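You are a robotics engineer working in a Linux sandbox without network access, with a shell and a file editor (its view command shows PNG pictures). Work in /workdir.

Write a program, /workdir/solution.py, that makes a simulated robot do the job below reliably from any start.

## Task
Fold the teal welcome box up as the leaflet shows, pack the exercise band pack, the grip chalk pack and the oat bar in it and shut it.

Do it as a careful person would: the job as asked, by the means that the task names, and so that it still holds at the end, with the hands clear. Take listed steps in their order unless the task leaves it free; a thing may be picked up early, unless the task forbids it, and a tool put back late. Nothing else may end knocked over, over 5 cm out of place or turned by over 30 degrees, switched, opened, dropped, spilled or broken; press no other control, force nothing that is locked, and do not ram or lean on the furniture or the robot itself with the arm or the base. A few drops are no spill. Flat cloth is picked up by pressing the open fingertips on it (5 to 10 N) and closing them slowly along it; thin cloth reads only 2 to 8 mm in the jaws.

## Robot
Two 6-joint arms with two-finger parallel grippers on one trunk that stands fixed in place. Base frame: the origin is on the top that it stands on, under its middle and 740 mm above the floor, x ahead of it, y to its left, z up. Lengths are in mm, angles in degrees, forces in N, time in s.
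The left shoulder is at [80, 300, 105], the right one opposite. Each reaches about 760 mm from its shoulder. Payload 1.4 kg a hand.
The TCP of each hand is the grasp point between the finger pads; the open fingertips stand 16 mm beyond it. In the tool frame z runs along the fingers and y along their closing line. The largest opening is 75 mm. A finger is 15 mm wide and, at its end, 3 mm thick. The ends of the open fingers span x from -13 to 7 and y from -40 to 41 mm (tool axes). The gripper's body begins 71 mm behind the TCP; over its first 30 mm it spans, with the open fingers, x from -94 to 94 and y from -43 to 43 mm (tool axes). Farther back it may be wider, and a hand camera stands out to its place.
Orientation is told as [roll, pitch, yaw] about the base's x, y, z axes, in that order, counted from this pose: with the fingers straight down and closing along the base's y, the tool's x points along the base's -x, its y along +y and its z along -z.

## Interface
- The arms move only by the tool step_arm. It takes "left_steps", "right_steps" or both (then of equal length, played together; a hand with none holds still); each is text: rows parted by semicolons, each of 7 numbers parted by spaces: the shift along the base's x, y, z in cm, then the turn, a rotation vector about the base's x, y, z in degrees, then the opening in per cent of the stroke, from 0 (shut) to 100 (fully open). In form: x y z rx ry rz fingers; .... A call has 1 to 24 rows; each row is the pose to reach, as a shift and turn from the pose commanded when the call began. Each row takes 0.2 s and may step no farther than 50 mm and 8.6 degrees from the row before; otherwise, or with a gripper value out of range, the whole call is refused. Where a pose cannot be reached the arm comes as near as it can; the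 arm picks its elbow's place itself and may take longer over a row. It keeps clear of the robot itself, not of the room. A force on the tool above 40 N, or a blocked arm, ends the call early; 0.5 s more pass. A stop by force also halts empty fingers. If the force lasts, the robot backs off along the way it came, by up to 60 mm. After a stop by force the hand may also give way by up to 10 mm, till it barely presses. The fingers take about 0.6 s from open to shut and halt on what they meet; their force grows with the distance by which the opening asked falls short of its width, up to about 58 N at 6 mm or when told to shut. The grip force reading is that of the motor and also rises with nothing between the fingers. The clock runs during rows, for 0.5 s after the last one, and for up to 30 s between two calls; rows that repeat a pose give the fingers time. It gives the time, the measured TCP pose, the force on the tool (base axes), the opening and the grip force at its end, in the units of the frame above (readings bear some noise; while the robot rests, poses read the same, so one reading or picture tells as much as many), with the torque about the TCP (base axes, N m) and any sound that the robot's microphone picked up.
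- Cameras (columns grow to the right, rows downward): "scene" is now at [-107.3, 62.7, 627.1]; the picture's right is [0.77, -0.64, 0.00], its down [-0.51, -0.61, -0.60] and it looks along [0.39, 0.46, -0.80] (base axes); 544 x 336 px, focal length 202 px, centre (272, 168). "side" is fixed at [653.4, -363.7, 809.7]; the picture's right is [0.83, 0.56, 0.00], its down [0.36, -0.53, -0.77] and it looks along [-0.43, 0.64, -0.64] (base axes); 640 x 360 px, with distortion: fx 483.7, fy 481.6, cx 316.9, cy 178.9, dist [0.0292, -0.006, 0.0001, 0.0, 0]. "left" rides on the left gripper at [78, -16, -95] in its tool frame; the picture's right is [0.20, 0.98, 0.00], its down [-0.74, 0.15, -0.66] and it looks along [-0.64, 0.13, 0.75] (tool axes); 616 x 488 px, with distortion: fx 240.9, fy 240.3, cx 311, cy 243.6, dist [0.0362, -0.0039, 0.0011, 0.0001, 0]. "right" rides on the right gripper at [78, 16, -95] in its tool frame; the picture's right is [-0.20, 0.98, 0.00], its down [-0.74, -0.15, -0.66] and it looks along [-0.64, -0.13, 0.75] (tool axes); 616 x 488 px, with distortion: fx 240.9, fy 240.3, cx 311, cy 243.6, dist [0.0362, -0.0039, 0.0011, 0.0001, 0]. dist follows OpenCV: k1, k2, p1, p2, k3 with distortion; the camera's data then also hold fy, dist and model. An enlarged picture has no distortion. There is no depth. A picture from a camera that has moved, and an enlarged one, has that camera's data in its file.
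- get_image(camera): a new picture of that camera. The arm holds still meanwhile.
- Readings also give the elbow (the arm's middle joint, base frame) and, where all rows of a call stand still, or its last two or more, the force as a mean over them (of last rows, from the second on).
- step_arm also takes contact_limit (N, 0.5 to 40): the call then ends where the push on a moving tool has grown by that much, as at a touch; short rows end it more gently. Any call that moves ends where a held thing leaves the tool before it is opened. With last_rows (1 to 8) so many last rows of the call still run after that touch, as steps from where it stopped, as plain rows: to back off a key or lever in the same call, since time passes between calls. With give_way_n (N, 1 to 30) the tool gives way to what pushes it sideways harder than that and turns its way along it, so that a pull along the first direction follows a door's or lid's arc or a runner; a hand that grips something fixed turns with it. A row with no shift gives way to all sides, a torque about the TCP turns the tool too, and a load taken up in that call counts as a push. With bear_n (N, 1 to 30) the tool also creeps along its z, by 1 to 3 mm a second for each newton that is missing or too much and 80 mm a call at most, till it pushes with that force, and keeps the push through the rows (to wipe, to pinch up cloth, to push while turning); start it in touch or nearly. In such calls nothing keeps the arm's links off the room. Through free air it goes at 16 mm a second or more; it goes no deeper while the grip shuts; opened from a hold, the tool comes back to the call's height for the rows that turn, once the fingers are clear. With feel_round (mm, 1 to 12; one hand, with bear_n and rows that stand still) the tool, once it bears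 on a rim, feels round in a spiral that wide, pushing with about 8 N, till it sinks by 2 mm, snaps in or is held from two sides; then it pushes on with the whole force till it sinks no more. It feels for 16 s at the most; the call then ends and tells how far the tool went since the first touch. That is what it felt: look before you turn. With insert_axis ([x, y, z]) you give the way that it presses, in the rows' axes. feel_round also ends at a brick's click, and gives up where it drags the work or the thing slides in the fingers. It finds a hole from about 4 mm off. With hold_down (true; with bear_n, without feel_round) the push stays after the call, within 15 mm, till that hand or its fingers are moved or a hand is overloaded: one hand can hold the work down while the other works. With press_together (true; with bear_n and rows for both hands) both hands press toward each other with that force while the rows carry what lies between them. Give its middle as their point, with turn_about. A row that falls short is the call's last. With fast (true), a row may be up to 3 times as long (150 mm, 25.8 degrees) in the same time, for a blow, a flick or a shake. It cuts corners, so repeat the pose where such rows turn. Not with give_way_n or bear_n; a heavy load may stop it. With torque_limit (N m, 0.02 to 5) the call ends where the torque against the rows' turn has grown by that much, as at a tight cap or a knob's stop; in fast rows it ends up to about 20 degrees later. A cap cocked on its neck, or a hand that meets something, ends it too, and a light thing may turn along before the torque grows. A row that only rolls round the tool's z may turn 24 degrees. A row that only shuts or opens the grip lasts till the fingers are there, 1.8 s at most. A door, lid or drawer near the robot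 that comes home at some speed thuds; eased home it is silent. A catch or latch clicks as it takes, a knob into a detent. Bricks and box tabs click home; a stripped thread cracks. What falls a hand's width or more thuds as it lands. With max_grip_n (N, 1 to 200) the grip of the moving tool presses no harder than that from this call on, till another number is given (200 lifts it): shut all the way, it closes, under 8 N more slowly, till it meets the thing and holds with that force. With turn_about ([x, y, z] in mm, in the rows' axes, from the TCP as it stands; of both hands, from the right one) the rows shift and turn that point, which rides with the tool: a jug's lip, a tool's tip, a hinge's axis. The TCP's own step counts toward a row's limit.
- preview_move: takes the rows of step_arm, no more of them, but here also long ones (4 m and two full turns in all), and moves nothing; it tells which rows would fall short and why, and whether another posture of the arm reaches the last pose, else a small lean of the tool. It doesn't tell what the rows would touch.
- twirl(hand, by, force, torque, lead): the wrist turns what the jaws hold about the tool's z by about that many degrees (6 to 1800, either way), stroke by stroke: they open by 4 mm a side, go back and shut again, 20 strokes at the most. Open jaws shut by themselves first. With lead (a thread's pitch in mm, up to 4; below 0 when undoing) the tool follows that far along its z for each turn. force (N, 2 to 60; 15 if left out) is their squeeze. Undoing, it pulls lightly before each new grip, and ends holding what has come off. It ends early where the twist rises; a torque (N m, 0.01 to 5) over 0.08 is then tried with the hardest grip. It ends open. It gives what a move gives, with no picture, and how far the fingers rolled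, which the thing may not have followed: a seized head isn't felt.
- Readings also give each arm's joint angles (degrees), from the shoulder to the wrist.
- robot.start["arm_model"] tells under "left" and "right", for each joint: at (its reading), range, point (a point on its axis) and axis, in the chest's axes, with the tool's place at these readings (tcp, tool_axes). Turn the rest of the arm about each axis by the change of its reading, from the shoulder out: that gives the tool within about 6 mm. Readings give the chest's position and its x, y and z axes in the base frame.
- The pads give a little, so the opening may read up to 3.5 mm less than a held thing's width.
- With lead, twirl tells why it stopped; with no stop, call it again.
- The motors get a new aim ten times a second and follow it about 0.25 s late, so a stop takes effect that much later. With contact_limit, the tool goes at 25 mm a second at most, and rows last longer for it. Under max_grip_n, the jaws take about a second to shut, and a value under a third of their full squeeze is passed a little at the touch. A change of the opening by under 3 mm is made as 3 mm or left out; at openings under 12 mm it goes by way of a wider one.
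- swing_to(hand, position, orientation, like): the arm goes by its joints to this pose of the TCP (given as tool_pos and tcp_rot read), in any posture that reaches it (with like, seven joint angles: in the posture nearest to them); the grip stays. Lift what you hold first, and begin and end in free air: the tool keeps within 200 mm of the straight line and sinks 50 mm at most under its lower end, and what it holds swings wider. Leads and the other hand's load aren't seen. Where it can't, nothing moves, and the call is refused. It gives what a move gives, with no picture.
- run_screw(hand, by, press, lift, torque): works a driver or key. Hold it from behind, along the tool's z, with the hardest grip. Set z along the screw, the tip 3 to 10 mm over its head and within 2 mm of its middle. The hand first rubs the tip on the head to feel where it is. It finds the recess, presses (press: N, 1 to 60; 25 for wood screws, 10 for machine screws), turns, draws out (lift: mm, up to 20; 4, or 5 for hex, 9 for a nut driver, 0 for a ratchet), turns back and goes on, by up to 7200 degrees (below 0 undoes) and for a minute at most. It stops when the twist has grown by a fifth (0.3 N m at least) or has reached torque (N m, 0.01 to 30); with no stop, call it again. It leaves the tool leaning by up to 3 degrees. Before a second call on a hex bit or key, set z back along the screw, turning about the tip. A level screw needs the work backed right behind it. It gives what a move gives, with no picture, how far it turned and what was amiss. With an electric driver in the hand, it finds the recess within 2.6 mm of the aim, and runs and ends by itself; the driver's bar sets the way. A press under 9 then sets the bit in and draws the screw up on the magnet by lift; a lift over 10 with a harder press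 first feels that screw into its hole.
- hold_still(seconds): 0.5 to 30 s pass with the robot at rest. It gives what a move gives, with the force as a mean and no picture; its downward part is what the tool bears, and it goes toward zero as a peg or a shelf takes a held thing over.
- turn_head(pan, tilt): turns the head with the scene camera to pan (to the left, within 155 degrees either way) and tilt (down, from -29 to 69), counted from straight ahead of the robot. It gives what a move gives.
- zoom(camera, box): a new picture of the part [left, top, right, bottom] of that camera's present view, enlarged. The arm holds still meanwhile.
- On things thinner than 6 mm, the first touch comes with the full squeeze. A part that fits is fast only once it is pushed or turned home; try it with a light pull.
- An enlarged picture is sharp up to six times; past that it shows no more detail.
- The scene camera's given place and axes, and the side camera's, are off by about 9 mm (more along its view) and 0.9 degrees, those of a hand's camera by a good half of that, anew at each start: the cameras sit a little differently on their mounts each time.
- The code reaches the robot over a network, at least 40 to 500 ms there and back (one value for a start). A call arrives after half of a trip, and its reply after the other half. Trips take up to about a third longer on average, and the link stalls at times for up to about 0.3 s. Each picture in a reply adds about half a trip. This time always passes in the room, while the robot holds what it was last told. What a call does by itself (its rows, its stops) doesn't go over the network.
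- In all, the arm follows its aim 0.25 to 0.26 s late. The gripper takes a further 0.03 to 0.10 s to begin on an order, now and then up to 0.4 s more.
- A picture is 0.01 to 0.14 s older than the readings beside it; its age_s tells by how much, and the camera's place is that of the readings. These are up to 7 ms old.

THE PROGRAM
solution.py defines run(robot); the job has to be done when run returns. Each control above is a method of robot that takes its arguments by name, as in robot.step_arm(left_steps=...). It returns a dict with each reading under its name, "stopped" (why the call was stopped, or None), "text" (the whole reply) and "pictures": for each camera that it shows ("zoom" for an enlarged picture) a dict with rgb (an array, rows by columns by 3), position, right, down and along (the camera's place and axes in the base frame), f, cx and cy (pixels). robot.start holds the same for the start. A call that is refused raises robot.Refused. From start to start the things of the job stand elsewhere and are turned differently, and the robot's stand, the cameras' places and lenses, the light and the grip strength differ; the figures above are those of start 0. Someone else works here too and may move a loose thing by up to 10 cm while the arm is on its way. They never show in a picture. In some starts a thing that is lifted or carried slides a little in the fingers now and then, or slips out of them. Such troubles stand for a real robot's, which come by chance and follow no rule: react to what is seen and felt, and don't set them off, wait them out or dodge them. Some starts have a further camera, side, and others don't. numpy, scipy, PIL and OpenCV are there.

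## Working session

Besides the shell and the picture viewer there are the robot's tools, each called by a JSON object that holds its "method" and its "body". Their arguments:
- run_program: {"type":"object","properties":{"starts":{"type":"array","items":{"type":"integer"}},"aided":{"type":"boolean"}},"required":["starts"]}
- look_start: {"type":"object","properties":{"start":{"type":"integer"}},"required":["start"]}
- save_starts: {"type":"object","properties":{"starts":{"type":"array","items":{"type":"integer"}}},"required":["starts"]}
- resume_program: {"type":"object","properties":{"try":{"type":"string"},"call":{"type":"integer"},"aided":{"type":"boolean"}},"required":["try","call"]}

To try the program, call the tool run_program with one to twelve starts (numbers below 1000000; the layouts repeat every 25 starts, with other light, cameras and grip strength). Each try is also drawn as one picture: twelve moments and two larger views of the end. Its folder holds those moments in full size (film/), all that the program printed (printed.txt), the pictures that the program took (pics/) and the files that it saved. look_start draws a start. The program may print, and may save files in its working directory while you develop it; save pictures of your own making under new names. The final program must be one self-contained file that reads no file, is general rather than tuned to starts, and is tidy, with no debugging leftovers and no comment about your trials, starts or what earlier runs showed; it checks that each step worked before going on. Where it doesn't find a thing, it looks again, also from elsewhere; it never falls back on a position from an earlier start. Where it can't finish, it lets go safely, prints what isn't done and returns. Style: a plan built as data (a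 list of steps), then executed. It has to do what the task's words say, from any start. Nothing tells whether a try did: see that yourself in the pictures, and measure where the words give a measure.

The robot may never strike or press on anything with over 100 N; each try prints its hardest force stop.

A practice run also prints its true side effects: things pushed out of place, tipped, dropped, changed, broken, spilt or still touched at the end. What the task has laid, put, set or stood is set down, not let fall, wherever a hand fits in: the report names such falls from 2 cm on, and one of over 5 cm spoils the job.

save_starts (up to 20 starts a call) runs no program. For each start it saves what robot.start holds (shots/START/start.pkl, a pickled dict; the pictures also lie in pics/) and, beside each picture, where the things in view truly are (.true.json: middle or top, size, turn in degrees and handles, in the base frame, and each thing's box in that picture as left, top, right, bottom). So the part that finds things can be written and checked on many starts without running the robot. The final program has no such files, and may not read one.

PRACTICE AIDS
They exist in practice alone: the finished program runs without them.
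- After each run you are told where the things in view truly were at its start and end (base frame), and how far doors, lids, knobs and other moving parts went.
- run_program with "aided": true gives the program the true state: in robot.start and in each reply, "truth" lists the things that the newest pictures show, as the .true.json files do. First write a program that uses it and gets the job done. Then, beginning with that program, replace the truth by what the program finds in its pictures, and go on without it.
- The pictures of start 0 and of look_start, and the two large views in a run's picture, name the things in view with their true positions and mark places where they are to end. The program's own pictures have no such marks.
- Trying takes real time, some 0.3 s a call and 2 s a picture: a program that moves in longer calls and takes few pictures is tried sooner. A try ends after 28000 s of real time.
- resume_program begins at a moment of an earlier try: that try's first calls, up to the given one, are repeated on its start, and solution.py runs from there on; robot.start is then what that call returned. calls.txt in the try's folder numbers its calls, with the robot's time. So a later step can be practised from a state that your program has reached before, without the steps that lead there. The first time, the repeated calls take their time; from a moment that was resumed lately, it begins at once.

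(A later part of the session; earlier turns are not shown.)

```bash
cd /workdir && cat src/a_geom.py src/b_arm.py
```

```text
from functools import lru_cache
from itertools import product

import cv2
import numpy as np
from scipy.optimize import least_squares
from scipy.spatial.transform import Rotation

HANDS = ("left", "right")
SIGN = {"left": 1, "right": -1}
EX, EY, EZ = np.eye(3)
DOWN = np.diag([-1.0, 1.0, -1.0])


class Trouble(Exception):
    """A step did not work."""


# ------------------------------------------------------------------ geometry

def vec(*a):
    return np.array(a, float)


def unit(v):
    v = np.asarray(v, float)
    return v / np.linalg.norm(v)


def rot(v):
    """Rotation matrix of a rotation vector in degrees."""
    return cv2.Rodrigues(np.radians(np.asarray(v, float)))[0]


def rotvec(R):
    return np.degrees(Rotation.from_matrix(R).as_rotvec())


def rot_z(a):
    return rot([0, 0, a])


def sind(a):
    return np.sin(np.radians(a))


def cosd(a):
    return np.cos(np.radians(a))


def heading(v):
    return np.degrees(np.arctan2(v[1], v[0]))


def wrap(a):
    return (a + 180) % 360 - 180


def frame(z, y):
    """Tool axes with the fingers along z, closing as nearly along y as can be."""
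    z, y = unit(z), np.asarray(y, float)
    y = unit(y - z * (y @ z))
    return np.column_stack([np.cross(y, z), y, z])


def pointing(azimuth, tilt, roll):
    """Tool axes: the fingers lean by tilt toward azimuth. At roll 0 they close in the plane of that lean,
    with the camera to the right of it."""
    return rot_z(azimuth) @ rot([0, -tilt, 0]) @ rot_z(90 + roll) @ DOWN


def project(cam, P):
    d = np.asarray(P, float) - cam["position"]
    z = np.maximum(d @ cam["along"], 1.0)
    x, y = d @ cam["right"] / z, d @ cam["down"] / z
    if cam.get("dist") is not None:
        k1, k2, p1, p2, _ = cam["dist"]
        r2 = np.minimum(x * x + y * y, 4.0)
        k = 1 + k1 * r2 + k2 * r2 * r2
        x, y = x * k + 2 * p1 * x * y + p2 * (r2 + 2 * x * x), y * k + p1 * (r2 + 2 * y * y) + 2 * p2 * x * y
    return np.stack([cam["cx"] + cam["f"] * x, cam["cy"] + cam.get("fy", cam["f"]) * y], -1)


def cam_axes(cam):
    return np.column_stack([cam["right"], cam["down"], cam["along"]])


def placed(cam, p, A):
    return dict(cam, position=p, right=A[:, 0], down=A[:, 1], along=A[:, 2])


def shifted(cam, x):
    """The camera moved by x[:3] and turned by x[3:6], in base axes."""
    return placed(cam, cam["position"] + x[:3], rot(x[3:6]) @ cam_axes(cam))


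def sample(img, uv):
    uv = uv.astype(np.float32) - 0.5
    return cv2.remap(img, uv[..., 0], uv[..., 1], cv2.INTER_LINEAR, borderValue=(np.nan,) * 3)


# ---------------------------------------------------------------------- arms

JOINTS = [0, 1, 3, 4, 5, 6]
TIP = 16.0
# Spread of an arm's unknown errors: camera mount, joint zeros, foot, joint scales, sag.
ARM_SPREAD = np.r_[[6] * 3, [0.4] * 3, 1, 1, 1, 2, 2, 2, 6, 6, 2.5, 0.5, 0.8, 0.3, 0.6, 1.5, 0.6, 0.6, 0.5, 0.3, 0.12, 0.15]
STIFFNESS = vec(80, 80, 80, 10, 10, 10)
PLAY = vec(0.16, 0.07, 0.04, 0.05, 0.07, 0.07)
HAND_BALLS = np.array([[-3, 0, 4, 13], [-14, 0, -18, 22], [-20, 0, -45, 30], [-55, 0, -50, 30], [-43, 0, -115, 33], [-43, 0, -155, 34],
                       [90, 0, -111, 32], [45, 0, -118, 18], [10, 0, -120, 14], [-80, 0, -98, 20]]
                      + [[x, y, -73, 26] for x in (-12, -43, -74) for y in (-25, 25)], float)
POST_BALLS = np.array([[0, 0, 20, 50]] + [[-0.2 * z, 0, z, 28] for z in range(70, 500, 40)], float)


def room(a, b):
    """The least distance between two sets of balls."""
    return (np.linalg.norm(a[:, None, :3] - b[None, :, :3], axis=2) - a[:, None, 3] - b[None, :, 3]).min()


class Arm:
    """One arm: its model, its measured errors and what it was last told."""

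    def __init__(self, hand, start):
        m = start["arm_model"][hand]
        chest = np.round(np.array(start["chest position"]) / 5) * 5
        self.hand = hand
        self.at = np.array(m["at"])[JOINTS]
        self.lo, self.hi = (np.array(m["range"])[JOINTS] + [1.5, -1.5]).T
        self.points = np.array(m["point"])[JOINTS] + chest
        self.axes = np.array([unit(m["axis"][j]) for j in JOINTS])
        self.tcp = np.array(m["tcp"]) + chest
        self.tool = frame(m["tool_axes"][2], m["tool_axes"][1])
        cam = start["pictures"][hand]
        self.lens = {k: v for k, v in cam.items() if k != "rgb"}
        self.mount = self.tool.T @ (cam["position"] - self.tcp), self.tool.T @ cam_axes(cam)
        self.err = np.zeros(len(ARM_SPREAD))
        self.q = self.at.copy()          # joints as read
        self.aim = self.at.copy()        # joints as wanted
        self.told = self.at.copy()       # joints as commanded
        self.way = np.zeros(6)           # the way each joint last moved, -1 to 1
        self.lag = np.ones((2, 6))       # friction lag as a share of the usual one, for each way
        self.grip = 100.0
        self.push = np.zeros(3)          # the force that the fingertips are to exert

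    def chain(self, q):
        """Tool pose, joint points and joint axes of the faultless arm."""
        R, t, P, A = np.eye(3), np.zeros(3), [], []
        for point, axis, a in zip(self.points, self.axes, np.radians(q - self.at)):
            P.append(R @ point + t)
            A.append(R @ axis)
            R = R @ cv2.Rodrigues(axis * a)[0]
            t = P[-1] - R @ point
        return R @ self.tcp + t, R @ self.tool, np.array(P), np.array(A)

    def load(self, q):
        """Rough gravity torques at the shoulder and the elbow."""
        upper, fore, tool = sind(q[1]), sind(q[1] + q[2] - 13), sind(q[1] + q[2] + q[3])
        elbow = 5.0 * fore + 1.0 * tool
        return vec(elbow + 8.5 * upper, elbow)

    def pose(self, q=None, err=None, way=None):
        """Where the tool truly is at these joint readings."""
        q, e = self.q if q is None else q, self.err if err is None else err
        true = q + e[6:12] + e[18:24] * (q - self.at) / 90
        true[1:3] += e[24:26] * (self.load(q) - [7, 5])
        if way is not None:
            true -= PLAY * way
        p, R = self.chain(true)[:2]
        B = rot(e[15:18])
        return B @ (p - self.points[0]) + self.points[0] + e[12:15], B @ R

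    def tip(self, q=None):
        """The point between the fingertips, and the tool's axes."""
        p, R = self.pose(q)
        return p + R[:, 2] * TIP, R

    def camera(self, q=None, err=None, way=None):
        e = self.err if err is None else err
        p, R = self.pose(q, e, way)
        return p + R @ (self.mount[0] + e[:3]), R @ rot(e[3:6]) @ self.mount[1]

    def solve(self, p, R, q=None, turn_weight=150.0):
        """Joint readings that bring the fingertips to a pose, and by how much they miss it."""
        q = np.array(self.aim if q is None else q)
        w = np.r_[1, 1, 1, [turn_weight] * 3]
        for _ in range(40):
            at, A = self.tip(q)
            miss = np.r_[p - at, cv2.Rodrigues(R @ A.T)[0].ravel()] * w
            if np.abs(miss).max() < 0.05:
                break
            t, A, points, axes = self.chain(q)
            jac = np.vstack([np.cross(axes, t + A[:, 2] * TIP - points).T, axes.T]) * w[:, None]
            slope = jac.T @ miss
            jac[:, ((q <= self.lo) & (slope < 0)) | ((q >= self.hi) & (slope > 0))] = 0
            step = np.degrees(np.linalg.solve(jac.T @ jac + 10 * np.eye(6), jac.T @ miss))
            if np.abs(step).max() < 0.003:
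                break
            q = np.clip(q + step * min(1, 20 / np.abs(step).max()), self.lo, self.hi)
        return q, np.linalg.norm(miss)

    def reach(self, p, R):
        """Like solve, but from a natural posture instead of the present one."""
        yaw = heading(p - 190 * R[:, 2] - self.points[0])
        q = vec(yaw * self.axes[0][2], 10, 100, 60, 90, 0)
        roll = wrap(heading(rot_z(-yaw) @ R[:, 1]) - 90) * self.axes[5][2]
        q[5] = np.clip(roll, -110, 110)
        return self.solve(np.asarray(p, float), R, q)

    def spheres(self, q):
        """Balls (x, y, z, radius) that roughly fill the hand, and those that fill the arm up to the forearm."""
        p, R, P, A = self.chain(q)
        hand = [[*(p + R @ ball[:3]), ball[3]] for ball in HAND_BALLS]
        hand += [[*P[3], 38], [*(P[4] + A[4] * 20 * np.sign(A[4] @ (P[4] - P[5]))), 38]]
        limbs = [[*(P[0] * [1, 1, 0] + [0, 0, 45]), 42]]
        limbs += [[*(P[1] + (P[2] - P[1]) * t), 37] for t in np.linspace(0, 1, 7)]
        limbs += [[*(P[2] + (P[3] - P[2]) * t), 35] for t in (0.2, 0.4, 0.6, 0.8)]
        return np.array(hand), np.array(limbs)

    def friction(self, q):
        """The usual lag of each joint behind its command."""
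        shoulder, elbow = np.abs(self.load(q))
        return vec(0.5, 0.45 + 0.1 * shoulder, 0.6 + 0.1 * elbow, 0.92, 0.95, 0.97)

    def command(self, q, way, push):
        """The joints to command so that the arm stands at q and its fingertips exert push."""
        p, R, points, axes = self.chain(q)
        torque = np.cross(axes, p + R[:, 2] * TIP - points) @ push / 1000
        return q + np.degrees(torque / STIFFNESS) + way * self.friction(q) * np.where(way > 0, self.lag[1], self.lag[0])

    def give(self, direction):
        """How far the fingertips yield to one newton along a direction."""
        p, R, points, axes = self.chain(self.aim)
        return float(((np.cross(axes, p + R[:, 2] * TIP - points) @ direction) ** 2 / STIFFNESS).sum() / 1000)

    def learn(self, moved):
        """Refine the friction lag from where a free move came to rest."""
        lag = (self.told - self.q) * self.way / self.friction(self.q)
        for j in np.nonzero((np.abs(moved) > 1.5) & (np.abs(self.way) > 0.99) & (np.abs(lag - 1) < 0.9))[0]:
            k = int(self.way[j] > 0)
            gap = lag[j] - self.lag[k, j]
            self.lag[k, j] += 0.3 * gap
            self.lag[1 - k, j] += 0.1 * gap

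    def line(self, poses, step=25.0, turn=6.0):
        """Rows (joints, opening, push) along straight lines through poses (p, R[, opening[, push]])."""
        q, grip, push, rows = self.aim, self.grip, self.push, []
        p, R = self.tip(q)
        for goal in poses:
            grip = goal[2] if len(goal) > 2 and goal[2] is not None else grip
            before, push = push, np.array(goal[3] if len(goal) > 3 else (0, 0, 0), float)
            dp, dr = goal[0] - p, rotvec(goal[1] @ R.T)
            n = int(max(np.linalg.norm(dp) / step, np.linalg.norm(dr) / turn) * 0.999) + 1
            for k in range(1, n + 1):
                q, miss = self.solve(p + dp * k / n, rot(dr * k / n) @ R, q, 40.0)
                if miss > 12:
                    raise Trouble(f"the {self.hand} arm does not reach {np.round(goal[0])}")
                rows.append((q, grip, before + (push - before) * k / n))
            p, R = goal[:2]
        return rows

    def arc(self, goal, grip=None, start=None):
        """Rows that turn all joints evenly to the goal's joints."""
        start = self.aim if start is None else start
        ends = [self.chain(start + (goal - start) * k / 6)[:2] for k in range(7)]
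        n = max(max(np.linalg.norm(b[0] - a[0]) / 36, np.linalg.norm(rotvec(b[1] @ a[1].T)) / 6.5)
                for a, b in zip(ends, ends[1:]))
        n = int(6 * n) + 1
        return [(start + (goal - start) * k / n, self.grip if grip is None else grip, np.zeros(3)) for k in range(1, n + 1)]


class Body:
    """The robot: plays joint rows on both arms and keeps the newest readings."""

    def __init__(self, robot):
        self.robot = robot
        self.arms = {h: Arm(h, robot.start) for h in HANDS}
        self.reply = robot.start
        self.heard = ""

    def note(self, reply):
        self.reply = reply
        self.heard += reply["text"].lower()
        for h, arm in self.arms.items():
            arm.q = np.array(reply[h + "_joint angles"])[JOINTS]
        return reply

    def gap(self, hand):
        return self.reply[hand + "_finger_gap"]

    def clearance(self, hand, q, other=None):
        """Room between an arm at joints q and the rest of the robot."""
        mate = self.arms["right" if hand == "left" else "left"]
        own, limbs = self.arms[hand].spheres(q)
        rest = np.vstack([*mate.spheres(mate.aim if other is None else other), POST_BALLS])
        return min(room(own, limbs[:7]), room(np.vstack([own, limbs]), rest))

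    def play(self, free=False, **rows):
        """Play rows, each joint led by its friction lag. With free, nothing is being touched."""
        options = {k: rows.pop(k) for k in list(rows) if k not in HANDS}
        n = max(len(r) for r in rows.values())
        last = {h: (self.arms[h].aim, self.arms[h].told, self.arms[h].way) for h in rows}
        began = {h: self.arms[h].aim for h in rows}
        plan = []
        for k in range(n):
            goal, parts = {}, 1
            for h, r in rows.items():
                arm, (q0, told0, way) = self.arms[h], last[h][:3]
                q, grip, push = r[min(k, len(r) - 1)]
                way = np.clip(way + (q - q0) / 0.12, -1, 1)
                goal[h] = (q, arm.command(q, way, push), way, grip, push)
                (p0, R0), (p1, R1) = arm.chain(told0)[:2], arm.chain(goal[h][1])[:2]
                parts = max(parts, int(max(np.linalg.norm(p1 - p0) / 47, np.linalg.norm(rotvec(R1 @ R0.T)) / 8.3)) + 1)
            for i in range(1, parts + 1):
                plan.append({h: (*(a + (b - a) * i / parts for a, b in zip(last[h][:2], goal[h][:2])), *goal[h][2:])
                             for h in rows})
            last = goal
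        for k in range(0, len(plan), 24):
            part, text = plan[k:k + 24], {}
            for h in rows:
                arm = self.arms[h]
                p0, R0 = arm.chain(arm.told)[:2]
                poses = [(*arm.chain(row[h][1])[:2], row[h][3]) for row in part]
                text[h + "_steps"] = "; ".join(
                    " ".join(f"{v:.3f}" for v in (*(p - p0) / 10, *rotvec(R @ R0.T), np.clip(g, 0, 100))) for p, R, g in poses)
            reply = self.note(self.robot.step_arm(**text, **options))
            stopped = reply["stopped"] or ("out of reach" if "out of reach" in reply["text"] else None)
            for h in rows:
                arm = self.arms[h]
                arm.aim, arm.told, arm.way, arm.grip, arm.push = part[-1][h]
                if stopped:
                    arm.aim, arm.told, arm.way, arm.push = arm.q.copy(), arm.q.copy(), np.zeros(6), np.zeros(3)
            if reply["stopped"]:
                self.regain([h for h in HANDS if h not in rows])
            if stopped:
                return stopped
        if free:
            for h in rows:
                self.arms[h].learn(self.arms[h].aim - began[h])
        return None

    def regain(self, hands):
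        """A stop sets the command of an idle hand, too, to where it is: give it back its push."""
        for h in hands:
            arm = self.arms[h]
            arm.told, arm.way = arm.q.copy(), np.zeros(6)
            push, arm.push = arm.push, np.zeros(3)
            if np.linalg.norm(push) > 0.5:
                self.play(**{h: [(arm.aim, arm.grip, push * part) for part in (0.4, 0.7, 1)]})

    def anchor(self, hand):
        """Command a free hand to where it is, so that no error of the relative steps is carried along."""
        arm = self.arms[hand]
        q = arm.q.copy()
        try:
            self.note(self.robot.swing_to(hand=hand, position=list(self.reply[hand + "_tool_pos"]),
                                          orientation=list(self.reply[hand + "_tcp_rot"]), like=list(self.reply[hand + "_joint angles"])))
        except self.robot.Refused:
            return
        arm.aim, arm.told, arm.way = q, q.copy(), np.zeros(6)

    def trim(self, *hands, within=1.2):
        """Nudge free hands that came to rest off their aim."""
        for _ in range(3):
            rows = {}
            for h in hands:
                arm = self.arms[h]
                off = arm.aim - arm.q
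                if np.linalg.norm(arm.tip(arm.aim)[0] - arm.tip()[0]) > within or np.abs(off).max() > 1.0:
                    for j in np.nonzero((off * arm.way > 0.08) & (np.abs(arm.way) > 0.99))[0]:
                        k = int(arm.way[j] > 0)
                        arm.lag[k, j] = min(2.0, arm.lag[k, j] + abs(off[j]) / arm.friction(arm.q)[j])
                    arm.way = np.where(np.abs(off) > 0.08, np.sign(off), 0.5 * arm.way)
                    rows[h] = [(arm.aim, arm.grip, arm.push)]
            if not rows:
                return
            self.play(**rows)
```

```bash
cd /workdir && cat src/h_lid.py src/dev.py
```

```text
# ------------------------------------------------------------------- the lid

def tuck_grip(lid, tuck, away=0):
    """Jaws astride the tuck, from its free edge and slanting in from the side."""
    R, t = panel_pose("tuck", {"back": 90, "lid": lid, "tuck": tuck})
    A = R @ rot(EY * 90) @ leaning(0, 32, 90)
    return R @ vec(240, 38, 1.5) + t - A[:, 2] * away, A


def wing_way(w):
    A = pointing(*between([(25, -99, 60, -81), (50, -97, 60, -83), (100, -81, 61, -99), (130, -72, 62, -108), (160, -66, 62, -114)], w))
    return touching("left wing", {"back": 90, "left wing": w}, (177, 115), A)


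def shutting(lid):
    """The folds at each angle of the lid, as it is shut with the tuck bent in far enough to pass the front wall."""
    return {"back": 90, "lid": lid, "tuck": between([(0, 45), (8, 54), (11, 72), (13, 96), (16, 110), (45, 116), (68, 117), (74, 113), (82, 103), (90, 90)], lid)[0]}


def tuck_way(lid):
    along, ahead, inward = between([(0, 33, 20, 28), (11, 33, 25, 26), (25, 32, 34, 22), (60, 30, 38, 18), (70, 26, 38, 18), (82, 6, 38, 18)], lid)
    return touching("tuck", shutting(lid), (216 + along, 8), leaning(ahead, inward, 90))


def lid_way(lid):
    return touching("lid", shutting(lid), (178, 14), leaning(-26, 42, 135))


class Closer(Packer):
    def hold_tuck(self, hand):
        """Pinch the tuck of the upright lid and press the box on the table."""
        self.use(hand)
        lid, tuck = self.folds["lid"] + self.folds["back"] - 90, self.folds["tuck"]
        self.go_to(hand, *tuck_grip(lid, tuck, 50), 44)
        self.move(hand, tuck_grip(lid, tuck))
        self.trim(hand)
        self.move(hand, *[(*tuck_grip(lid, tuck), gap) for gap in (30, 15, 0, 0)])
        self.move(hand, *[(*tuck_grip(0, 0), 0, -f * EZ) for f in (2, 4)])
        look(self,'tuck held',[hand],at=(30,0,90))

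    def fold_wing(self, hand, until=160, seconds=10):
        """Push a wing round and hold it overbent."""
        self.use(hand)
        start = self.folds.get(hand + " wing", 0) - 24
        P, A, _ = wing_way(start)
        self.go_to(hand, P - A[:, 2] * 40, A, 0)
        self.move(hand, (P, A))
        self.sweep(hand, wing_way, np.linspace(start + 10, until, int((until - start) / 9)), 2, 5, 4, tag='wing')
        self.dwell(seconds)
        self.follow(hand, wing_way, range(until - 10, 59, -10))
        P, A, _ = wing_way(60)
        self.move(hand, (P - A[:, 2] * 50, A))
        self.folds[hand + " wing"] = 90

    def crease_tuck(self, hand, seconds=12):
        """Bend the pinched tuck over, so that it stays bent far enough to be pushed on."""
        self.use(hand)
        for part in np.linspace(7, 84, 12).reshape(-1, 4):
            self.move(hand, *[(*tuck_grip(4 * ramp(a, 0, 20), a), 0, -4 * EZ) for a in part])
            look(self,'crease %d'%part[-1],[hand],at=(30,0,90))
        self.dwell(seconds)
        self.move(hand, *[(*tuck_grip(2, a), 0, -4 * EZ) for a in (75, 65, 55, 46)])
        self.folds.update(lid=0, tuck=48)
        self.release(hand, 40, 50)

    def posed(self, hand, key, force):
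        """A pose for line, from a key of a way, with a push into the card."""
        self.use(hand)
        return self.keyed(*key[:2], 0, force * key[2])

    def shut(self, hand):
        """One hand bends the tuck in and the other pushes the lid, till the tuck is behind the front wall."""
        mate = other(hand)
        self.use(mate)
        P, A, n = lid_way(12)
        self.go_to(mate, P - 22 * n - 15 * A[:, 2], A, 0)
        self.use(hand)
        P, A, n = touching("tuck", self.folds, (249, 8), tuck_way(0)[1])
        self.go_to(hand, P - 25 * n, A, 0)
        self.trim(hand)
        self.move(hand, (P, A))
        look(self,'touch',[hand],at=(30,0,90))
        self.sweep(hand, tuck_way, [4, 8, 9.5, 11, 12, 12.5, 13, 14.5, 16], 2.5, 6, tag='tuck')
        force = {hand: np.linalg.norm(self.arms[hand].push), mate: 2}
        ways = {hand: tuck_way, mate: lid_way}
        self.play(**{mate: self.arms[mate].line([self.posed(mate, lid_way(15), 1)])})
        for part in ([20, 25], [30, 36], [42, 48], [53, 58], [62, 66], [70, 74], [77, 80]):
            self.play(**{h: self.arms[h].line([self.posed(h, ways[h](a), force[h]) for a in part]) for h in HANDS})
            for h in HANDS:
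                p, _, _, n = self.posed(h, ways[h](part[-1]), 1)
                lag = (p - self.arms[h].tip()[0]) @ n
                force[h] = float(np.clip(force[h] + 0.7 * lag / self.arms[h].give(n), 0, 7))
                print('   ',h,'lag %.1f f %.1f'%(lag,force[h]),self.felt(h))
            look(self,'shut %d'%part[-1],at=(10,0,70),half=200)
        self.use(hand)
        P, A, n = tuck_way(80)
        self.move(hand, (P - 12 * n + 6 * EZ, A), (P - 20 * n - 50 * A[:, 2], A))
        self.use(mate)
        look(self,'in',[mate],at=(10,0,70),half=200)
        self.sweep(mate, lid_way, np.linspace(83, 92, 4), 5, 16, 2, tag='lid')
        self.dwell(5)
        self.unpin(mate)
        self.folds.update(lid=90, tuck=90)

import pickle, os
np.set_printoptions(suppress=True, precision=1, linewidth=200)
class Spy:
    late=False
    def __init__(s,robot): s._r=robot; s.start=robot.start; s.Refused=robot.Refused; s.n=0; s.T={}; s.fresh=set(); s._up(robot.start)
    def _up(s,r):
        if r.get('truth'): s.fresh=set()
        for t in r.get('truth',[]):
            k=t['name'].replace('teal welcome box','').strip() or 'box'; s.T[k]=t; s.fresh.add(k)
        if r.get('stopped'): print('STOP call',s.n,r['stopped'][:90])
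        for l in r.get('text','').split('\n'):
            if any(w in l.lower() for w in ('click','thud','sound','heard','crack')): print('  SOUND',s.n,l[-160:]); continue
            if ':' not in l or not any(l.startswith(x) for x in ('clock','left_','right_','chest','head','left joints','right joints')):
                if l and l!='taken' and 'stops so far' not in l and 'stopped in row' not in l and 'times;' not in l and 'enlarged' not in l: print('  TEXT',s.n,l[:200])
        return r
    def __getattr__(s,name):
        def f(**kw):
            s.n+=1; return s._up(getattr(s._r,name)(**kw))
        return f
    def angles(s,skip=()):
        b=s.T.get('box')
        if not b: return ''
        return 'box %d,%d,%d y%d t%s '%(*b['centre'],wrap(b['yaw']+90),b.get('tilt'))+' '.join('%s=%.0f'%(''.join(w[0] for w in n.split())+('' if n in s.fresh else '?'),t['now']) for n,t in sorted(s.T.items()) if 'now' in t and abs(t['now'])>1.5 and not (s.late and not any(w in n for w in ('lid','tuck'))))
def show(b,tag,hands=HANDS):
    for h in hands:
        a=b.arms[h]; p,R=a.pose(); p1,R1=a.pose(a.aim); t=p+R[:,2]*TIP
        print(tag,h[0],'#%d'%b.robot.n,'tip',t,'off',t-p1-R1[:,2]*TIP,'dq',a.q-a.aim,'F',np.array(b.reply[h+'_ft_force']),'gap',b.gap(h))
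def save(b,name):
    r=b.robot; b.robot=None; rep=b.reply; b.reply={k:v for k,v in rep.items() if k!='pictures'}
    pickle.dump((b.__dict__|{'arms':{h:a.__dict__ for h,a in b.arms.items()}},r.n,r.T),open(name+'.pkl','wb')); b.robot=r; print('CHECKPOINT',name,'call',r.n)
def restore(cls,robot,path):
    d,n,T=pickle.load(open(path,'rb')); b=cls.__new__(cls); b.folds={}; b.__dict__.update(d); arms={}
    for h,x in d['arms'].items(): arms[h]=Arm.__new__(Arm); arms[h].push=np.zeros(3); arms[h].__dict__.update(x)
    b.arms=arms; b.robot=Spy(robot); b.robot.n=n; b.robot.T=T|b.robot.T; return b


def preview(b,h,poses):
    a=b.arms[h]; p0,R0=a.chain(a.told)[:2]
    t='; '.join(' '.join('%.3f'%v for v in (*(p-p0)/10,*rotvec(R@R0.T),a.grip)) for p,R in poses)
    b.robot.n+=1; return b.robot._r.preview_move(**{h+'_steps':t})['text']

def tipbox(b,h):
    p,R=b.arms[h].pose(); return rot_z(-b.box[2])@(p+R[:,2]*TIP-[*b.box[:2],0])
def look(b,tag,hands=(),at=(0,0,20),half=260):
    b.close_up(b.to_base(*at),half)
    print(tag,'#%d'%b.robot.n,*['%s%s F%s g%.1f'%(h[0],b.felt(h),rot_z(-b.box[2])@np.array(b.reply[h+'_ft_force'])*[1,b.side,1],b.gap(h)) for h in hands],b.robot.angles())
```

{"method": "resume_program", "body": {"try": "runs/058_start0", "call": 529, "aided": true}}

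```text
start 0: the program ran to its end; ended at 883 s after 48 calls; force stops 0; side effects: none; picture: runs/059_start0/film.png
truly, at the start (base frame, mm): teal welcome box middle [217.0, 220.0, 2.0], turned 87.0 degrees; exercise band pack middle [54.0, 572.0, 17.0], turned 91.0 degrees; teal welcome box inside top [213.0, 220.0, 3.0], turned 87.0 degrees; grip chalk pack middle [143.0, 567.0, 17.0], turned 87.0 degrees; oat bar middle [228.0, 563.0, 16.0], turned 84.0 degrees; teal welcome box right front ear middle [304.0, 323.0, 2.0], turned to -0.0 degrees (shut 90.0, open 0.0); teal welcome box front wall middle [299.0, 215.0, 2.0], turned to 0.0 degrees (shut 90.0, open 0.0); teal welcome box right outer wall middle [223.0, 337.0, 2.0], turned to -0.0 degrees (shut 90.0, open 0.0); teal welcome box right wall top middle [225.0, 369.0, 2.0], turned to 0.0 degrees (shut 90.0, open 0.0); teal welcome box right inner wall middle [227.0, 401.0, 2.0], turned to 0.0 degrees (shut 90.0, open 0.0); teal welcome box left front ear middle [292.0, 106.0, 2.0], turned to -0.0 degrees (shut 90.0, open 0.0); teal welcome box right back ear middle [141.0, 333.0, 2.0], turned to 0.0 degrees (shut 90.0, open 0.0); teal welcome box left outer wall middle [210.0, 102.0, 2.0], turned to -0.0 degrees (shut 90.0, open 0.0); teal welcome box back wall middle [133.0, 225.0, 2.0], turned to -0.0 degrees (shut 90.0, open 0.0); teal welcome box left wall top middle [208.0, 70.0, 2.0], turned to 0.0 degrees (shut 90.0, open 0.0); teal welcome box left inner wall middle [206.0, 38.0, 2.0], turned to 0.0 degrees (shut 90.0, open 0.0)
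truly, at the end (base frame, mm): teal welcome box middle [298.0, -15.0, 2.0], turned -104.0 degrees; oat bar middle [298.0, -25.0, 45.0], turned -104.0 degrees; teal welcome box right wall top middle [277.0, -98.0, 60.0], turned to 87.2 degrees (shut 90.0, open 0.0); teal welcome box right outer wall middle [276.0, -101.0, 31.0], turned to 89.5 degrees (shut 90.0, open 0.0); teal welcome box right lid wing middle [278.0, -89.0, 76.0], turned to 92.6 degrees (shut 90.0, open 0.0); teal welcome box right inner wall middle [278.0, -94.0, 31.0], turned to 92.1 degrees (shut 90.0, open 0.0); teal welcome box right front ear middle [248.0, -91.0, 29.0], turned to 89.5 degrees (shut 90.0, open 0.0); welcome box board middle [148.0, 567.0, 4.0], turned 87.0 degrees; teal welcome box left wall top middle [318.0, 67.0, 60.0], turned to 87.5 degrees (shut 90.0, open 0.0); teal welcome box left outer wall middle [319.0, 71.0, 31.0], turned to 89.5 degrees (shut 90.0, open 0.0); teal welcome box left inner wall middle [317.0, 64.0, 31.0], turned to 91.8 degrees (shut 90.0, open 0.0); teal welcome box left lid wing middle [314.0, 57.0, 76.0], turned to 98.2 degrees (shut 90.0, open 0.0); teal welcome box lid middle [309.0, -18.0, 92.0], turned to 51.0 degrees (shut 90.0, open 0.0); teal welcome box back wall middle [350.0, -28.0, 31.0], turned to 90.7 degrees (shut 90.0, open 0.0); teal welcome box tuck flap middle [246.0, -3.0, 116.0], turned to 58.3 degrees (shut 90.0, open 0.0); teal welcome box front wall middle [246.0, -2.0, 30.0], turned to 90.7 degrees (shut 90.0, open 0.0)
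truly, parts that move: teal welcome box right front ear turns from 90 (shut) to 0 (open) degrees: -0 at the start, -0 to 89.5 on the way, 89.5 at the end; teal welcome box front wall turns from 90 (shut) to 0 (open) degrees: 0 at the start, 0 to 90.9 on the way, 90.7 at the end; teal welcome box right outer wall turns from 90 (shut) to 0 (open) degrees: -0 at the start, -0 to 89.5 on the way, 89.5 at the end; teal welcome box right wall top turns from 90 (shut) to 0 (open) degrees: 0 at the start, 0 to 87.2 on the way, 87.2 at the end; teal welcome box right inner wall turns from 90 (shut) to 0 (open) degrees: 0 at the start, 0 to 92.1 on the way, 92.1 at the end; teal welcome box left front ear turns from 90 (shut) to 0 (open) degrees: -0 at the start, -0 to -0 on the way, -0 at the end; teal welcome box right back ear turns from 90 (shut) to 0 (open) degrees: 0 at the start, 0 to 0 on the way, 0 at the end; teal welcome box left outer wall turns from 90 (shut) to 0 (open) degrees: -0 at the start, -0 to 89.5 on the way, 89.5 at the end
touch #536 l[ 30.3   8.9 194.7] F[ 1.8 -1.2  2.7] g0.0 box 284,-12,2 y-2 t0 llw=98 rlw=93 tf=46
tuck 9 f2.5 lag-0.4 #538 l[  4.7   8.5 178. ] F[ 2.8 -2.8  4. ] g0.0 box 284,-12,2 y-2 t0 llw=98 l=10 rlw=93 tf=60
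tuck 12 f2.4 lag8.4 #540 l[  3.3   7.6 168.4] F[ 0.8 -1.4  4.6] g0.0 box 284,-12,2 y-2 t0 llw=98 l=11 rlw=93 tf=74
tuck 16 f4.3 lag4.7 #542 l[  5.9   7.3 156.6] F[ 1.3 -0.1  5.3] g0.0 box 284,-12,2 y-2 t0 llw=98 l=10 rlw=93 tf=101
tuck 16 f6.0 lag3.1 #544 l[  8.4   7.8 156.4] F[ 0.6 -1.6  5.6] g0.0 box 284,-12,2 y-2 t0 llw=98 l=10 rlw=93 tf=104
    left lag 0.4 f 6.2 [ -5.    8.2 144.6]
    right lag -1.7 f 1.7 [ 30.4  13.2 122.5]
shut 25 #547 box 283,-12,2 y-2 t0 llw=98 l=20 rlw=93 tf=111
    left lag -3.3 f 4.9 [-14.4   8.3 133. ]
    right lag 2.1 f 2.1 [ 22.3  11.6 117.3]
shut 36 #549 box 283,-12,2 y-2 t0 llw=98 l=29 rlw=93 tf=116
    left lag -6.8 f 2.8 [-26.9   8.  107.5]
    right lag -0.3 f 2.0 [ 10.5  12.6 106.8]
shut 48 #551 box 291,-16,2 y-7 t0 llw=98 l=47 rlw=93 tf=113
    left lag -4.3 f 1.8 [-36.7   7.4  88.4]
    right lag -1.4 f 1.8 [ 1.4 12.9 98.1]
shut 58 #553 box 294,-18,1 y-9 t0 llw=98 l=59 rlw=93 tf=102
    left lag -5.3 f 0.8 [-39.1   6.4  82.9]
    right lag 6.1 f 3.1 [ 0.3 12.5 96.7]
shut 66 #555 box 295,-18,2 y-9 t0 llw=98 l=60 rlw=93 tf=99
    left lag -1.9 f 0.4 [-46.4   8.3  72.2]
    right lag 5.8 f 4.3 [-4.6 11.8 88.3]
shut 74 #557 box 294,-18,2 y-9 t0 llw=98 l=68 rlw=93 tf=88
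    left lag -0.1 f 0.4 [-51.9  10.   70.1]
    right lag 5.1 f 5.3 [-7.4 11.6 81.2]
shut 80 #559 box 294,-18,2 y-9 t0 llw=98 l=74 rlw=93 tf=70
in #561 r[-7.5 11.3 80.9] F[2.9 0.5 2.6] g0.0 box 294,-18,2 y-9 t0 llw=98 l=74 rlw=93 tf=64
lid 86 f5.0 lag-1.3 #563 r[-10.   11.8  68. ] F[-0.3  0.2  4.1] g0.0 box 294,-18,2 y-9 t0 llw=98 l=84 rlw=93 tf=60
lid 92 f4.7 lag3.5 #565 r[-11.4  11.1  65.7] F[1.2 0.7 6.8] g0.0 box 294,-18,2 y-9 t0 llw=98 l=85 rlw=93 tf=54
lid 92 f5.5 lag3.1 #567 r[-11.6  11.2  65.3] F[-0.7  0.3  7.4] g0.0 box 294,-18,2 y-9 t0 llw=98 l=85 rlw=93 tf=53
lid 92 f6.2 lag3.1 #569 r[-11.6  11.2  65.3] F[1.9 1.  8.6] g0.0 box 294,-18,2 y-9 t0 llw=98 l=85 rlw=93 tf=52
lid 92 f6.8 lag2.4 #571 r[-11.8  11.3  64.5] F[1.2 1.5 9.4] g0.0 box 294,-18,2 y-9 t0 llw=98 l=86 rlw=93 tf=51
up #574 box 293,-17,2 y-10 t0 llw=98 l=53 rlw=93 tf=51
  seen #577 [292.  -15.2 -11. ] l=93(0.8,11/63) | box 298,-15,2 y-14 t0 llw=98 l=51 rlw=93 tf?=58
CHECKPOINT shut call 577
```

```bash
cd /workdir && cat src/d_cal.py src/e_act.py
```

```text
# --------------------------------------------------------------- calibration

EDGE = 335
APEX = vec(4.5, 39, 16.8)
HEAD_SPREAD = vec(7, 7, 11, 0.6, 0.6, 0.6)
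SPANS = (45, 35, 25, 16, 10, 6, 4, 3, 3)


class Eyes(Body):
    """The cameras, and the errors of cameras and arms as measured on the flat blank."""

    def __init__(self, robot):
        super().__init__(robot)
        self.head_err = np.zeros(6)
        self.head = {k: v for k, v in robot.start["pictures"]["scene"].items() if k != "rgb"}
        self.head_size = vec(*robot.start["pictures"]["scene"]["rgb"].shape[1::-1])
        self.places = []      # (x, y, yaw) of the blank, each time it lay somewhere new
        self.views = []
        self.tips = []
        self.box = None
        self.folds = {}       # the angle of each crease
        self.shown = {}       # for each panel, the rim points that agreed in the newest picture and that should have

    def head_camera(self, given, err=None):
        e, A = self.head_err if err is None else err, cam_axes(given)
        return given["position"] + A @ e[:3], A @ rot(e[3:])

    def face(self, point):
        """Turn the head toward a point and return its whole picture."""
        d = point - vec(-120, 0, 620)
        self.note(self.robot.turn_head(pan=float(heading(d)), tilt=float(min(68, heading([np.hypot(*d[:2]), -d[2]])))))
        given = self.robot.get_image(camera="scene")["pictures"]["scene"]
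        self.head = {k: v for k, v in given.items() if k != "rgb"}
        return placed(given, *self.head_camera(given))

    def close_up(self, point, half):
        """An enlarged head picture that reaches about half to each side of a point."""
        cam = placed(self.head, *self.head_camera(self.head))
        size = self.head_size * min(0.5, half * cam["f"] / ((point - cam["position"]) @ cam["along"]) / self.head_size[0])
        middle = np.clip(project(cam, point), size, self.head_size - size)
        given = self.robot.zoom(camera="scene", box=[int(v) for v in (*(middle - size), *(middle + size))])["pictures"]["zoom"]
        return dict(placed(given, *self.head_camera(given)), given={k: v for k, v in given.items() if k != "rgb"})

    def hand_view(self, hand, box=None):
        arm = self.arms[hand]
        if box is None:
            given = self.robot.get_image(camera=hand)["pictures"][hand]
        else:
            given = self.robot.zoom(camera=hand, box=box)["pictures"]["zoom"]
        return placed(given, *arm.camera(way=arm.way))

    def see_tips(self, hand):
        """Measure where the open fingertips stand in the hand's own camera."""
        arm, lens = self.arms[hand], self.arms[hand].lens
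        cam = placed(self.hand_view(hand, [int(lens["cx"] + d) if i % 2 == 0 else int(lens["cy"] + d)
                                           for i, d in enumerate((-125, -110, 125, 88))]), *arm.mount)
        found = [find_tip(cam, np.zeros(3), np.eye(3), side) for side in (1, -1)]
        if found[0] is None or found[1] is None or abs(np.linalg.norm(found[0] - found[1]) / cam["f"] - 0.575) > 0.08:
            return False
        del cam["rgb"]
        self.tips.append((hand, cam, np.array(found)))
        return True

    def add_view(self, source, cam, spread=(10, 10, 10, 3, 3, 3)):
        """Measure a camera's place against the flat blank and keep it for adjust."""
        start = in_box(cam, self.box)
        x, info, agree = fit_outline(cam, lambda x: shifted(start, x), spread, SPANS)
        if agree < 70:
            return False
        found = shifted(start, x)
        floor = np.diag(vec(0.5, 0.5, 0.5, 0.12, 0.12, 0.12) ** 2) * (0.05 if source == "scene" else 1)
        weight = np.linalg.cholesky(np.linalg.inv(np.linalg.inv(info + 1e-3 * np.eye(6)) + floor)).T
        state = cam["given"] if source == "scene" else (self.arms[source].q, self.arms[source].way)
        self.views.append((source, state, len(self.places) - 1, found["position"], cam_axes(found), weight))
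        return True

    def adjust(self):
        """Find the errors of head and arms, and the blank's places, that best explain all views."""
        n = len(ARM_SPREAD)
        spread = np.r_[HEAD_SPREAD, ARM_SPREAD, ARM_SPREAD]
        known = {}

        def split(x):
            e = x[:len(spread)] * spread
            return {"scene": e[:6], "left": e[6:6 + n], "right": e[6 + n:]}, x[len(spread):].reshape(-1, 3)

        def miss(x):
            errs, places = split(x)
            out = [x[:len(spread)]]
            for i, (source, state, k, p, A, weight) in enumerate(self.views):
                key = (i, errs[source].tobytes(), places[k].tobytes())
                if key not in known:
                    at, axes = (self.head_camera(state, errs[source]) if source == "scene"
                                else self.arms[source].camera(state[0], errs[source], state[1]))
                    R = rot_z(-places[k][2])
                    turn = np.degrees(cv2.Rodrigues(R @ axes @ A.T)[0].ravel())
                    known[key] = weight @ np.r_[R @ (at - [*places[k][:2], 0]) - p, turn]
                out.append(known[key])
            for hand, cam, found in self.tips:
                e, (p, A) = errs[hand], self.arms[hand].mount
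                seen = project(placed(cam, p + e[:3], rot(e[3:6]) @ A), [APEX, APEX * [1, -1, 1]])
                out.append(((seen - found) * 135 / cam["f"] / 0.3).ravel())
            return np.concatenate(out)

        x = np.r_[np.r_[self.head_err, self.arms["left"].err, self.arms["right"].err] / spread, np.ravel(self.places)]
        x = least_squares(miss, x, max_nfev=4).x
        fit = least_squares(miss, x, loss="soft_l1", f_scale=3, max_nfev=8)
        errs, places = split(fit.x)
        self.head_err, self.places, self.box = errs["scene"], list(places), places[-1].copy()
        for h in HANDS:
            self.arms[h].err = errs[h]
        return fit

    def to_base(self, *P):
        """A point given in box axes."""
        return rot_z(self.box[2]) @ vec(*P).ravel() + [self.box[0], self.box[1], 0]

    def find_blank(self, near):
        """Find the flat blank with the head camera and take it as lying in a new place."""
        for point in (near, vec(200, 150, 0), vec(200, -50, 0), vec(150, 350, 0)):
            box = search_blank(self.face(point))
            if box is None:
                continue
            self.box = box
            self.places.append(box)
            if self.add_view("scene", self.close_up(self.to_base(50, 0, 0), 330)):
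                self.adjust()
                return
            self.places.pop()
        raise Trouble("the flat box is not to be seen")

    def observe(self, spread=None, place=(8, 8, 3), at=(30, 0, 25), half=270):
        """Measure the box's place, and the creases named in spread, with the head camera."""
        balls = np.vstack([part for arm in self.arms.values() for part in arm.spheres(arm.q)])
        cam = self.close_up(self.to_base(*at), half)
        self.box, self.folds, errors, self.shown = fit_box(cam, self.box, self.folds, {"box": place, **(spread or {})}, balls, SPANS[2:])
        print('  seen #%d' % self.robot.n, self.box, ' '.join('%s=%.0f(%.1f,%d/%d)' % (''.join(w[0] for w in n.split()), self.folds[n], errors[n], *self.shown[n]) for n in spread or {}), '|', self.robot.angles())
        return errors

    def survey(self, hand, count):
        """Look at the flat blank from a number of well spread postures of one arm."""
        arm, rng = self.arms[hand], np.random.default_rng(SIGN[hand] + 2)
        outline = FLAT_POINTS @ rot_z(self.box[2]).T + [*self.box[:2], 0]
        good = []
        for _ in range(400):
            p = self.to_base(*rng.uniform([-90, -110, 55], [90, 110, 150]))
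            lean = [rng.uniform(-35, 35), rng.uniform(-55, 20), 0]
            R = rot_z(heading(p - arm.points[0])) @ rot(lean) @ rot_z(rng.uniform(-95, 95)) @ DOWN
            cam = placed(arm.lens, p + R @ arm.mount[0], R @ arm.mount[1])
            u, v = project(cam, outline).T
            if ((u > 0) & (u < 2 * cam["cx"]) & (v > 0) & (v < cam["cy"] + 15)).sum() < 110 or cam["position"][2] < 110:
                continue
            q, miss = arm.reach(p + R[:, 2] * TIP, R)
            if miss < 0.5 and np.minimum(q - arm.lo, arm.hi - q).min() > 3 and self.clearance(hand, q) > 45:
                good.append(q)
            if len(good) >= 60:
                break
        chosen = [good[0]]
        while len(chosen) < count:
            chosen.append(max(good, key=lambda q: min(np.linalg.norm((q - c) * [1.5, 1.5, 1, 1.5, 1.5, 0.7]) for c in chosen)))
        while chosen:
            q = chosen.pop(int(np.argmin([np.abs(c - arm.aim).max() for c in chosen])))
            self.swing(hand, q)
            self.add_view(hand, self.hand_view(hand))
            if len(chosen) == count - 2:
                self.adjust()
        self.adjust()

    def limb_room(self, hand, q, box):
        """Room between a wrist and forearm at joints q and a box that stands at (x, y, yaw)."""
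        own, limbs = self.arms[hand].spheres(q)
        return card_room((np.vstack([own[-2:], limbs[-4:]])[:, :3] - [*box[:2], 0]) @ rot_z(box[2]), self.folds) - 36

    def box_room(self, hand, q, grip):
        """Room between an arm at joints q and the box or the table."""
        p, R = self.arms[hand].tip(q)
        points = hand_points(hand, 0.75 * grip) @ R.T + p
        least = np.where(points[:, 0] < EDGE + 5, points[:, 2], 99).min()
        if self.box is None:
            return least
        return min(least, card_room((points - [*self.box[:2], 0]) @ rot_z(self.box[2]), self.folds), self.limb_room(hand, q, self.box))

    def swing(self, hand, q, grip=None):
        """Go to joints q by the joints, arching the way as far as it takes to stay clear of the box and the robot."""
        arm, ways = self.arms[hand], []
        grip = arm.grip if grip is None else grip
        ends = [(arm.tip(joints)[0], self.box_room(hand, joints, g) - 2) for joints, g in ((arm.aim, arm.grip), (q, grip))]
        tight = min(15, *(self.clearance(hand, joints) - 1 for joints in (q, arm.aim)))

        def spare(joints, g):
            wanted = min(25, *(max(free, min(12, free + np.linalg.norm(arm.tip(joints)[0] - p) / 4)) for p, free in ends))
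            return min(self.box_room(hand, joints, g) - wanted, self.clearance(hand, joints) - tight)

        drawn = [np.r_[joints[0], 5, 100, 72, 90, joints[5]] for joints in (arm.aim, q)]
        tucked = (q + arm.aim) / 2
        tucked[1:5] = 25, 72, 80, 90
        for via, (back, up, out) in product(([], [tucked], drawn), (
                (0, 0, 0), (0, 30, 0), (0, 60, 0), (0, 0, 60), (50, 30, 0), (0, 100, 0), (0, 60, 60), (70, 30, 70), (0, 100, 100), (0, 150, 0), (0, 150, 100))):
            lift = vec(-back, out * SIGN[hand], up)
            lifted = [arm.solve(p + lift, R, joints, 40.0)[0] for joints in (arm.aim, q) for p, R in [arm.tip(joints)]]
            stations = [arm.aim, lifted[0], *via, lifted[1], q] if lift.any() else [arm.aim, *via, q]
            way = [row[0] for a, b in zip(stations, stations[1:]) for row in arm.arc(b, None, a)]
            rows = [(joints, arm.grip if k < len(way) // 2 else grip, np.zeros(3)) for k, joints in enumerate(way)]
            least = np.inf
            for k, (a, b) in enumerate(zip([arm.aim] + way, way)):
                wide = max(row[1] for row in rows[max(0, k - 3):k + 1])
                least = min(least, spare((a + b) / 2, wide), spare(b, wide))
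                if ways and least < max(w[0] for w in ways):
                    break
            ways.append((least, rows))
            if least >= 0:
                break
        least, rows = max(ways, key=lambda way: way[0])
        if least < 0: print('  tight swing', hand, least, [e[1] for e in ends], tight)
        if least < -10:
            raise Trouble(f"the {hand} arm finds no free way")
        return self.play(free=True, **{hand: rows})


# ------------------------------------------------------------------- motions

BRINK = vec(300, 60, -90)
PLACE = vec(272, 0, 0)
PRESS_SPOTS = [vec(-x, y * s) for s in (1, -1) for x, y in (
    (0, 180), (0, 120), (30, 120), (-30, 120), (80, 105), (82, 55), (80, 0), (-82, 55), (-80, 105), (-140, 50), (-190, 50), (-190, 0), (-240, 30))]


def mirrored(A, side):
    """Tool axes as given, or for side -1 their mirror image."""
    return vec(1, side, 1)[:, None] * A * vec(1, side, 1)


class Hands(Eyes):
    """The basic motions."""

    side = 1

    def go(self, hand, p, R, grip=None):
        q, miss = self.arms[hand].reach(p, R)
        if miss > 8:
            raise Trouble(f"the {hand} arm does not reach {np.round(p)}")
        self.swing(hand, q, grip)

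    def keyed(self, P, A, gap=None, push=(0, 0, 0)):
        """A pose for line, from a key in box axes. While side is -1, keys stand for their mirror image."""
        mirror, B = vec(1, self.side, 1), rot_z(self.box[2])
        return self.to_base(P * mirror), B @ mirrored(A, self.side), None if gap is None else gap / 0.75, B @ (push * mirror)

    def felt(self, hand):
        """Where the fingertips are, in the axes of keyed."""
        return rot_z(-self.box[2]) @ (self.arms[hand].tip()[0] - [*self.box[:2], 0]) * [1, self.side, 1]

    def move(self, hand, *keys, step=20, **options):
        """Go along straight lines through keys: fingertips, axes and, if given, gap and push."""
        return self.play(**{hand: self.arms[hand].line([self.keyed(*key) for key in keys], step)}, **options)

    def go_to(self, hand, *key):
        self.go(hand, *self.keyed(*key)[:3])

    def park(self, *hands):
        for h in hands:
            self.go(h, vec(230, 335 * SIGN[h], 70), mirrored(pointing(-90, 0, 0), SIGN[h]))
            if np.abs(self.arms[h].q - self.arms[h].aim).max() > 1.2:
                print('ANCHOR',h,self.arms[h].q - self.arms[h].aim)
                self.anchor(h)

    def use(self, hand):
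        """Take keys as meant for the left hand, and mirror them for the right."""
        self.side = SIGN[hand]

    def shove(self, goal):
        """Press the flat blank with both hands and slide it to goal (x, y, yaw), if two good spots to press are found."""
        def spot(point, t, z=0):
            x, y, yaw = self.box + (goal - self.box) * t
            return rot_z(yaw) @ vec(*point, 0) + [x, y, z]

        def fits(hand, point):
            ways = [spot(point, t) for t in np.linspace(0, 1, 5)]
            return all(125 < x < 312 and np.hypot(x - 60, y - 300 * SIGN[hand]) > 185 and -170 < y * SIGN[hand] < 330 for x, y, _ in ways)

        pairs = [(a, b) for a in PRESS_SPOTS if fits("left", a) for b in PRESS_SPOTS if fits("right", b)
                 if min((spot(a, t) - spot(b, t))[1] for t in (0, 1)) > 130 and np.linalg.norm(a - b) > 200]
        if not pairs:
            return False
        points = dict(zip(HANDS, max(pairs, key=lambda pair: np.linalg.norm(pair[0] - pair[1]))))
        n = int(max(np.linalg.norm(spot(p, 1) - spot(p, 0)) for p in points.values()) / 14) + 1
        axes = {h: mirrored(pointing(-90, 14, 0), SIGN[h]) for h in HANDS}
        for h in HANDS:
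            self.go(h, spot(points[h], 0, 35), axes[h], 0)
        self.play(**{h: self.arms[h].line([(spot(p, 0, 10), axes[h]), (spot(p, 0, 1), axes[h], 0, -6 * EZ)], 8) for h, p in points.items()})
        for k in range(0, n, 4):
            rows = {}
            for h, p in points.items():
                z, ts = self.arms[h].tip()[0][2], np.arange(k + 1, min(k + 4, n) + 1) / n
                rows[h] = self.arms[h].line([(spot(p, t, z), axes[h], 0, 4 * unit(spot(p, t) - spot(p, t - 0.01)) - 7 * EZ) for t in ts])
            if self.play(**rows):
                break
        self.play(**{h: self.arms[h].line([(p, axes[h]), (p + EZ * 50, axes[h])]) for h in HANDS for p in [self.arms[h].tip()[0]]})
        return True

    def lay_out(self):
        """Bring the flat blank between the arms, with one side over the table's edge."""
        near = vec(170, 200, 0)
        for _ in range(10):
            self.find_blank(near)
            way = BRINK - self.box
            way[2] = wrap(way[2])
            print(self.box, self.robot.angles()[:40])
            if (np.abs(way) < [7, 25, 5]).all():
                return
            if not any(self.shove(self.box + way * part) for part in (1.15, 1, 0.8, 0.6, 0.4, 0.2)):
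                break
            self.park(*HANDS)
            near = vec(200, self.box[1] / 2, 0)
        raise Trouble("the flat box does not slide into place")
```

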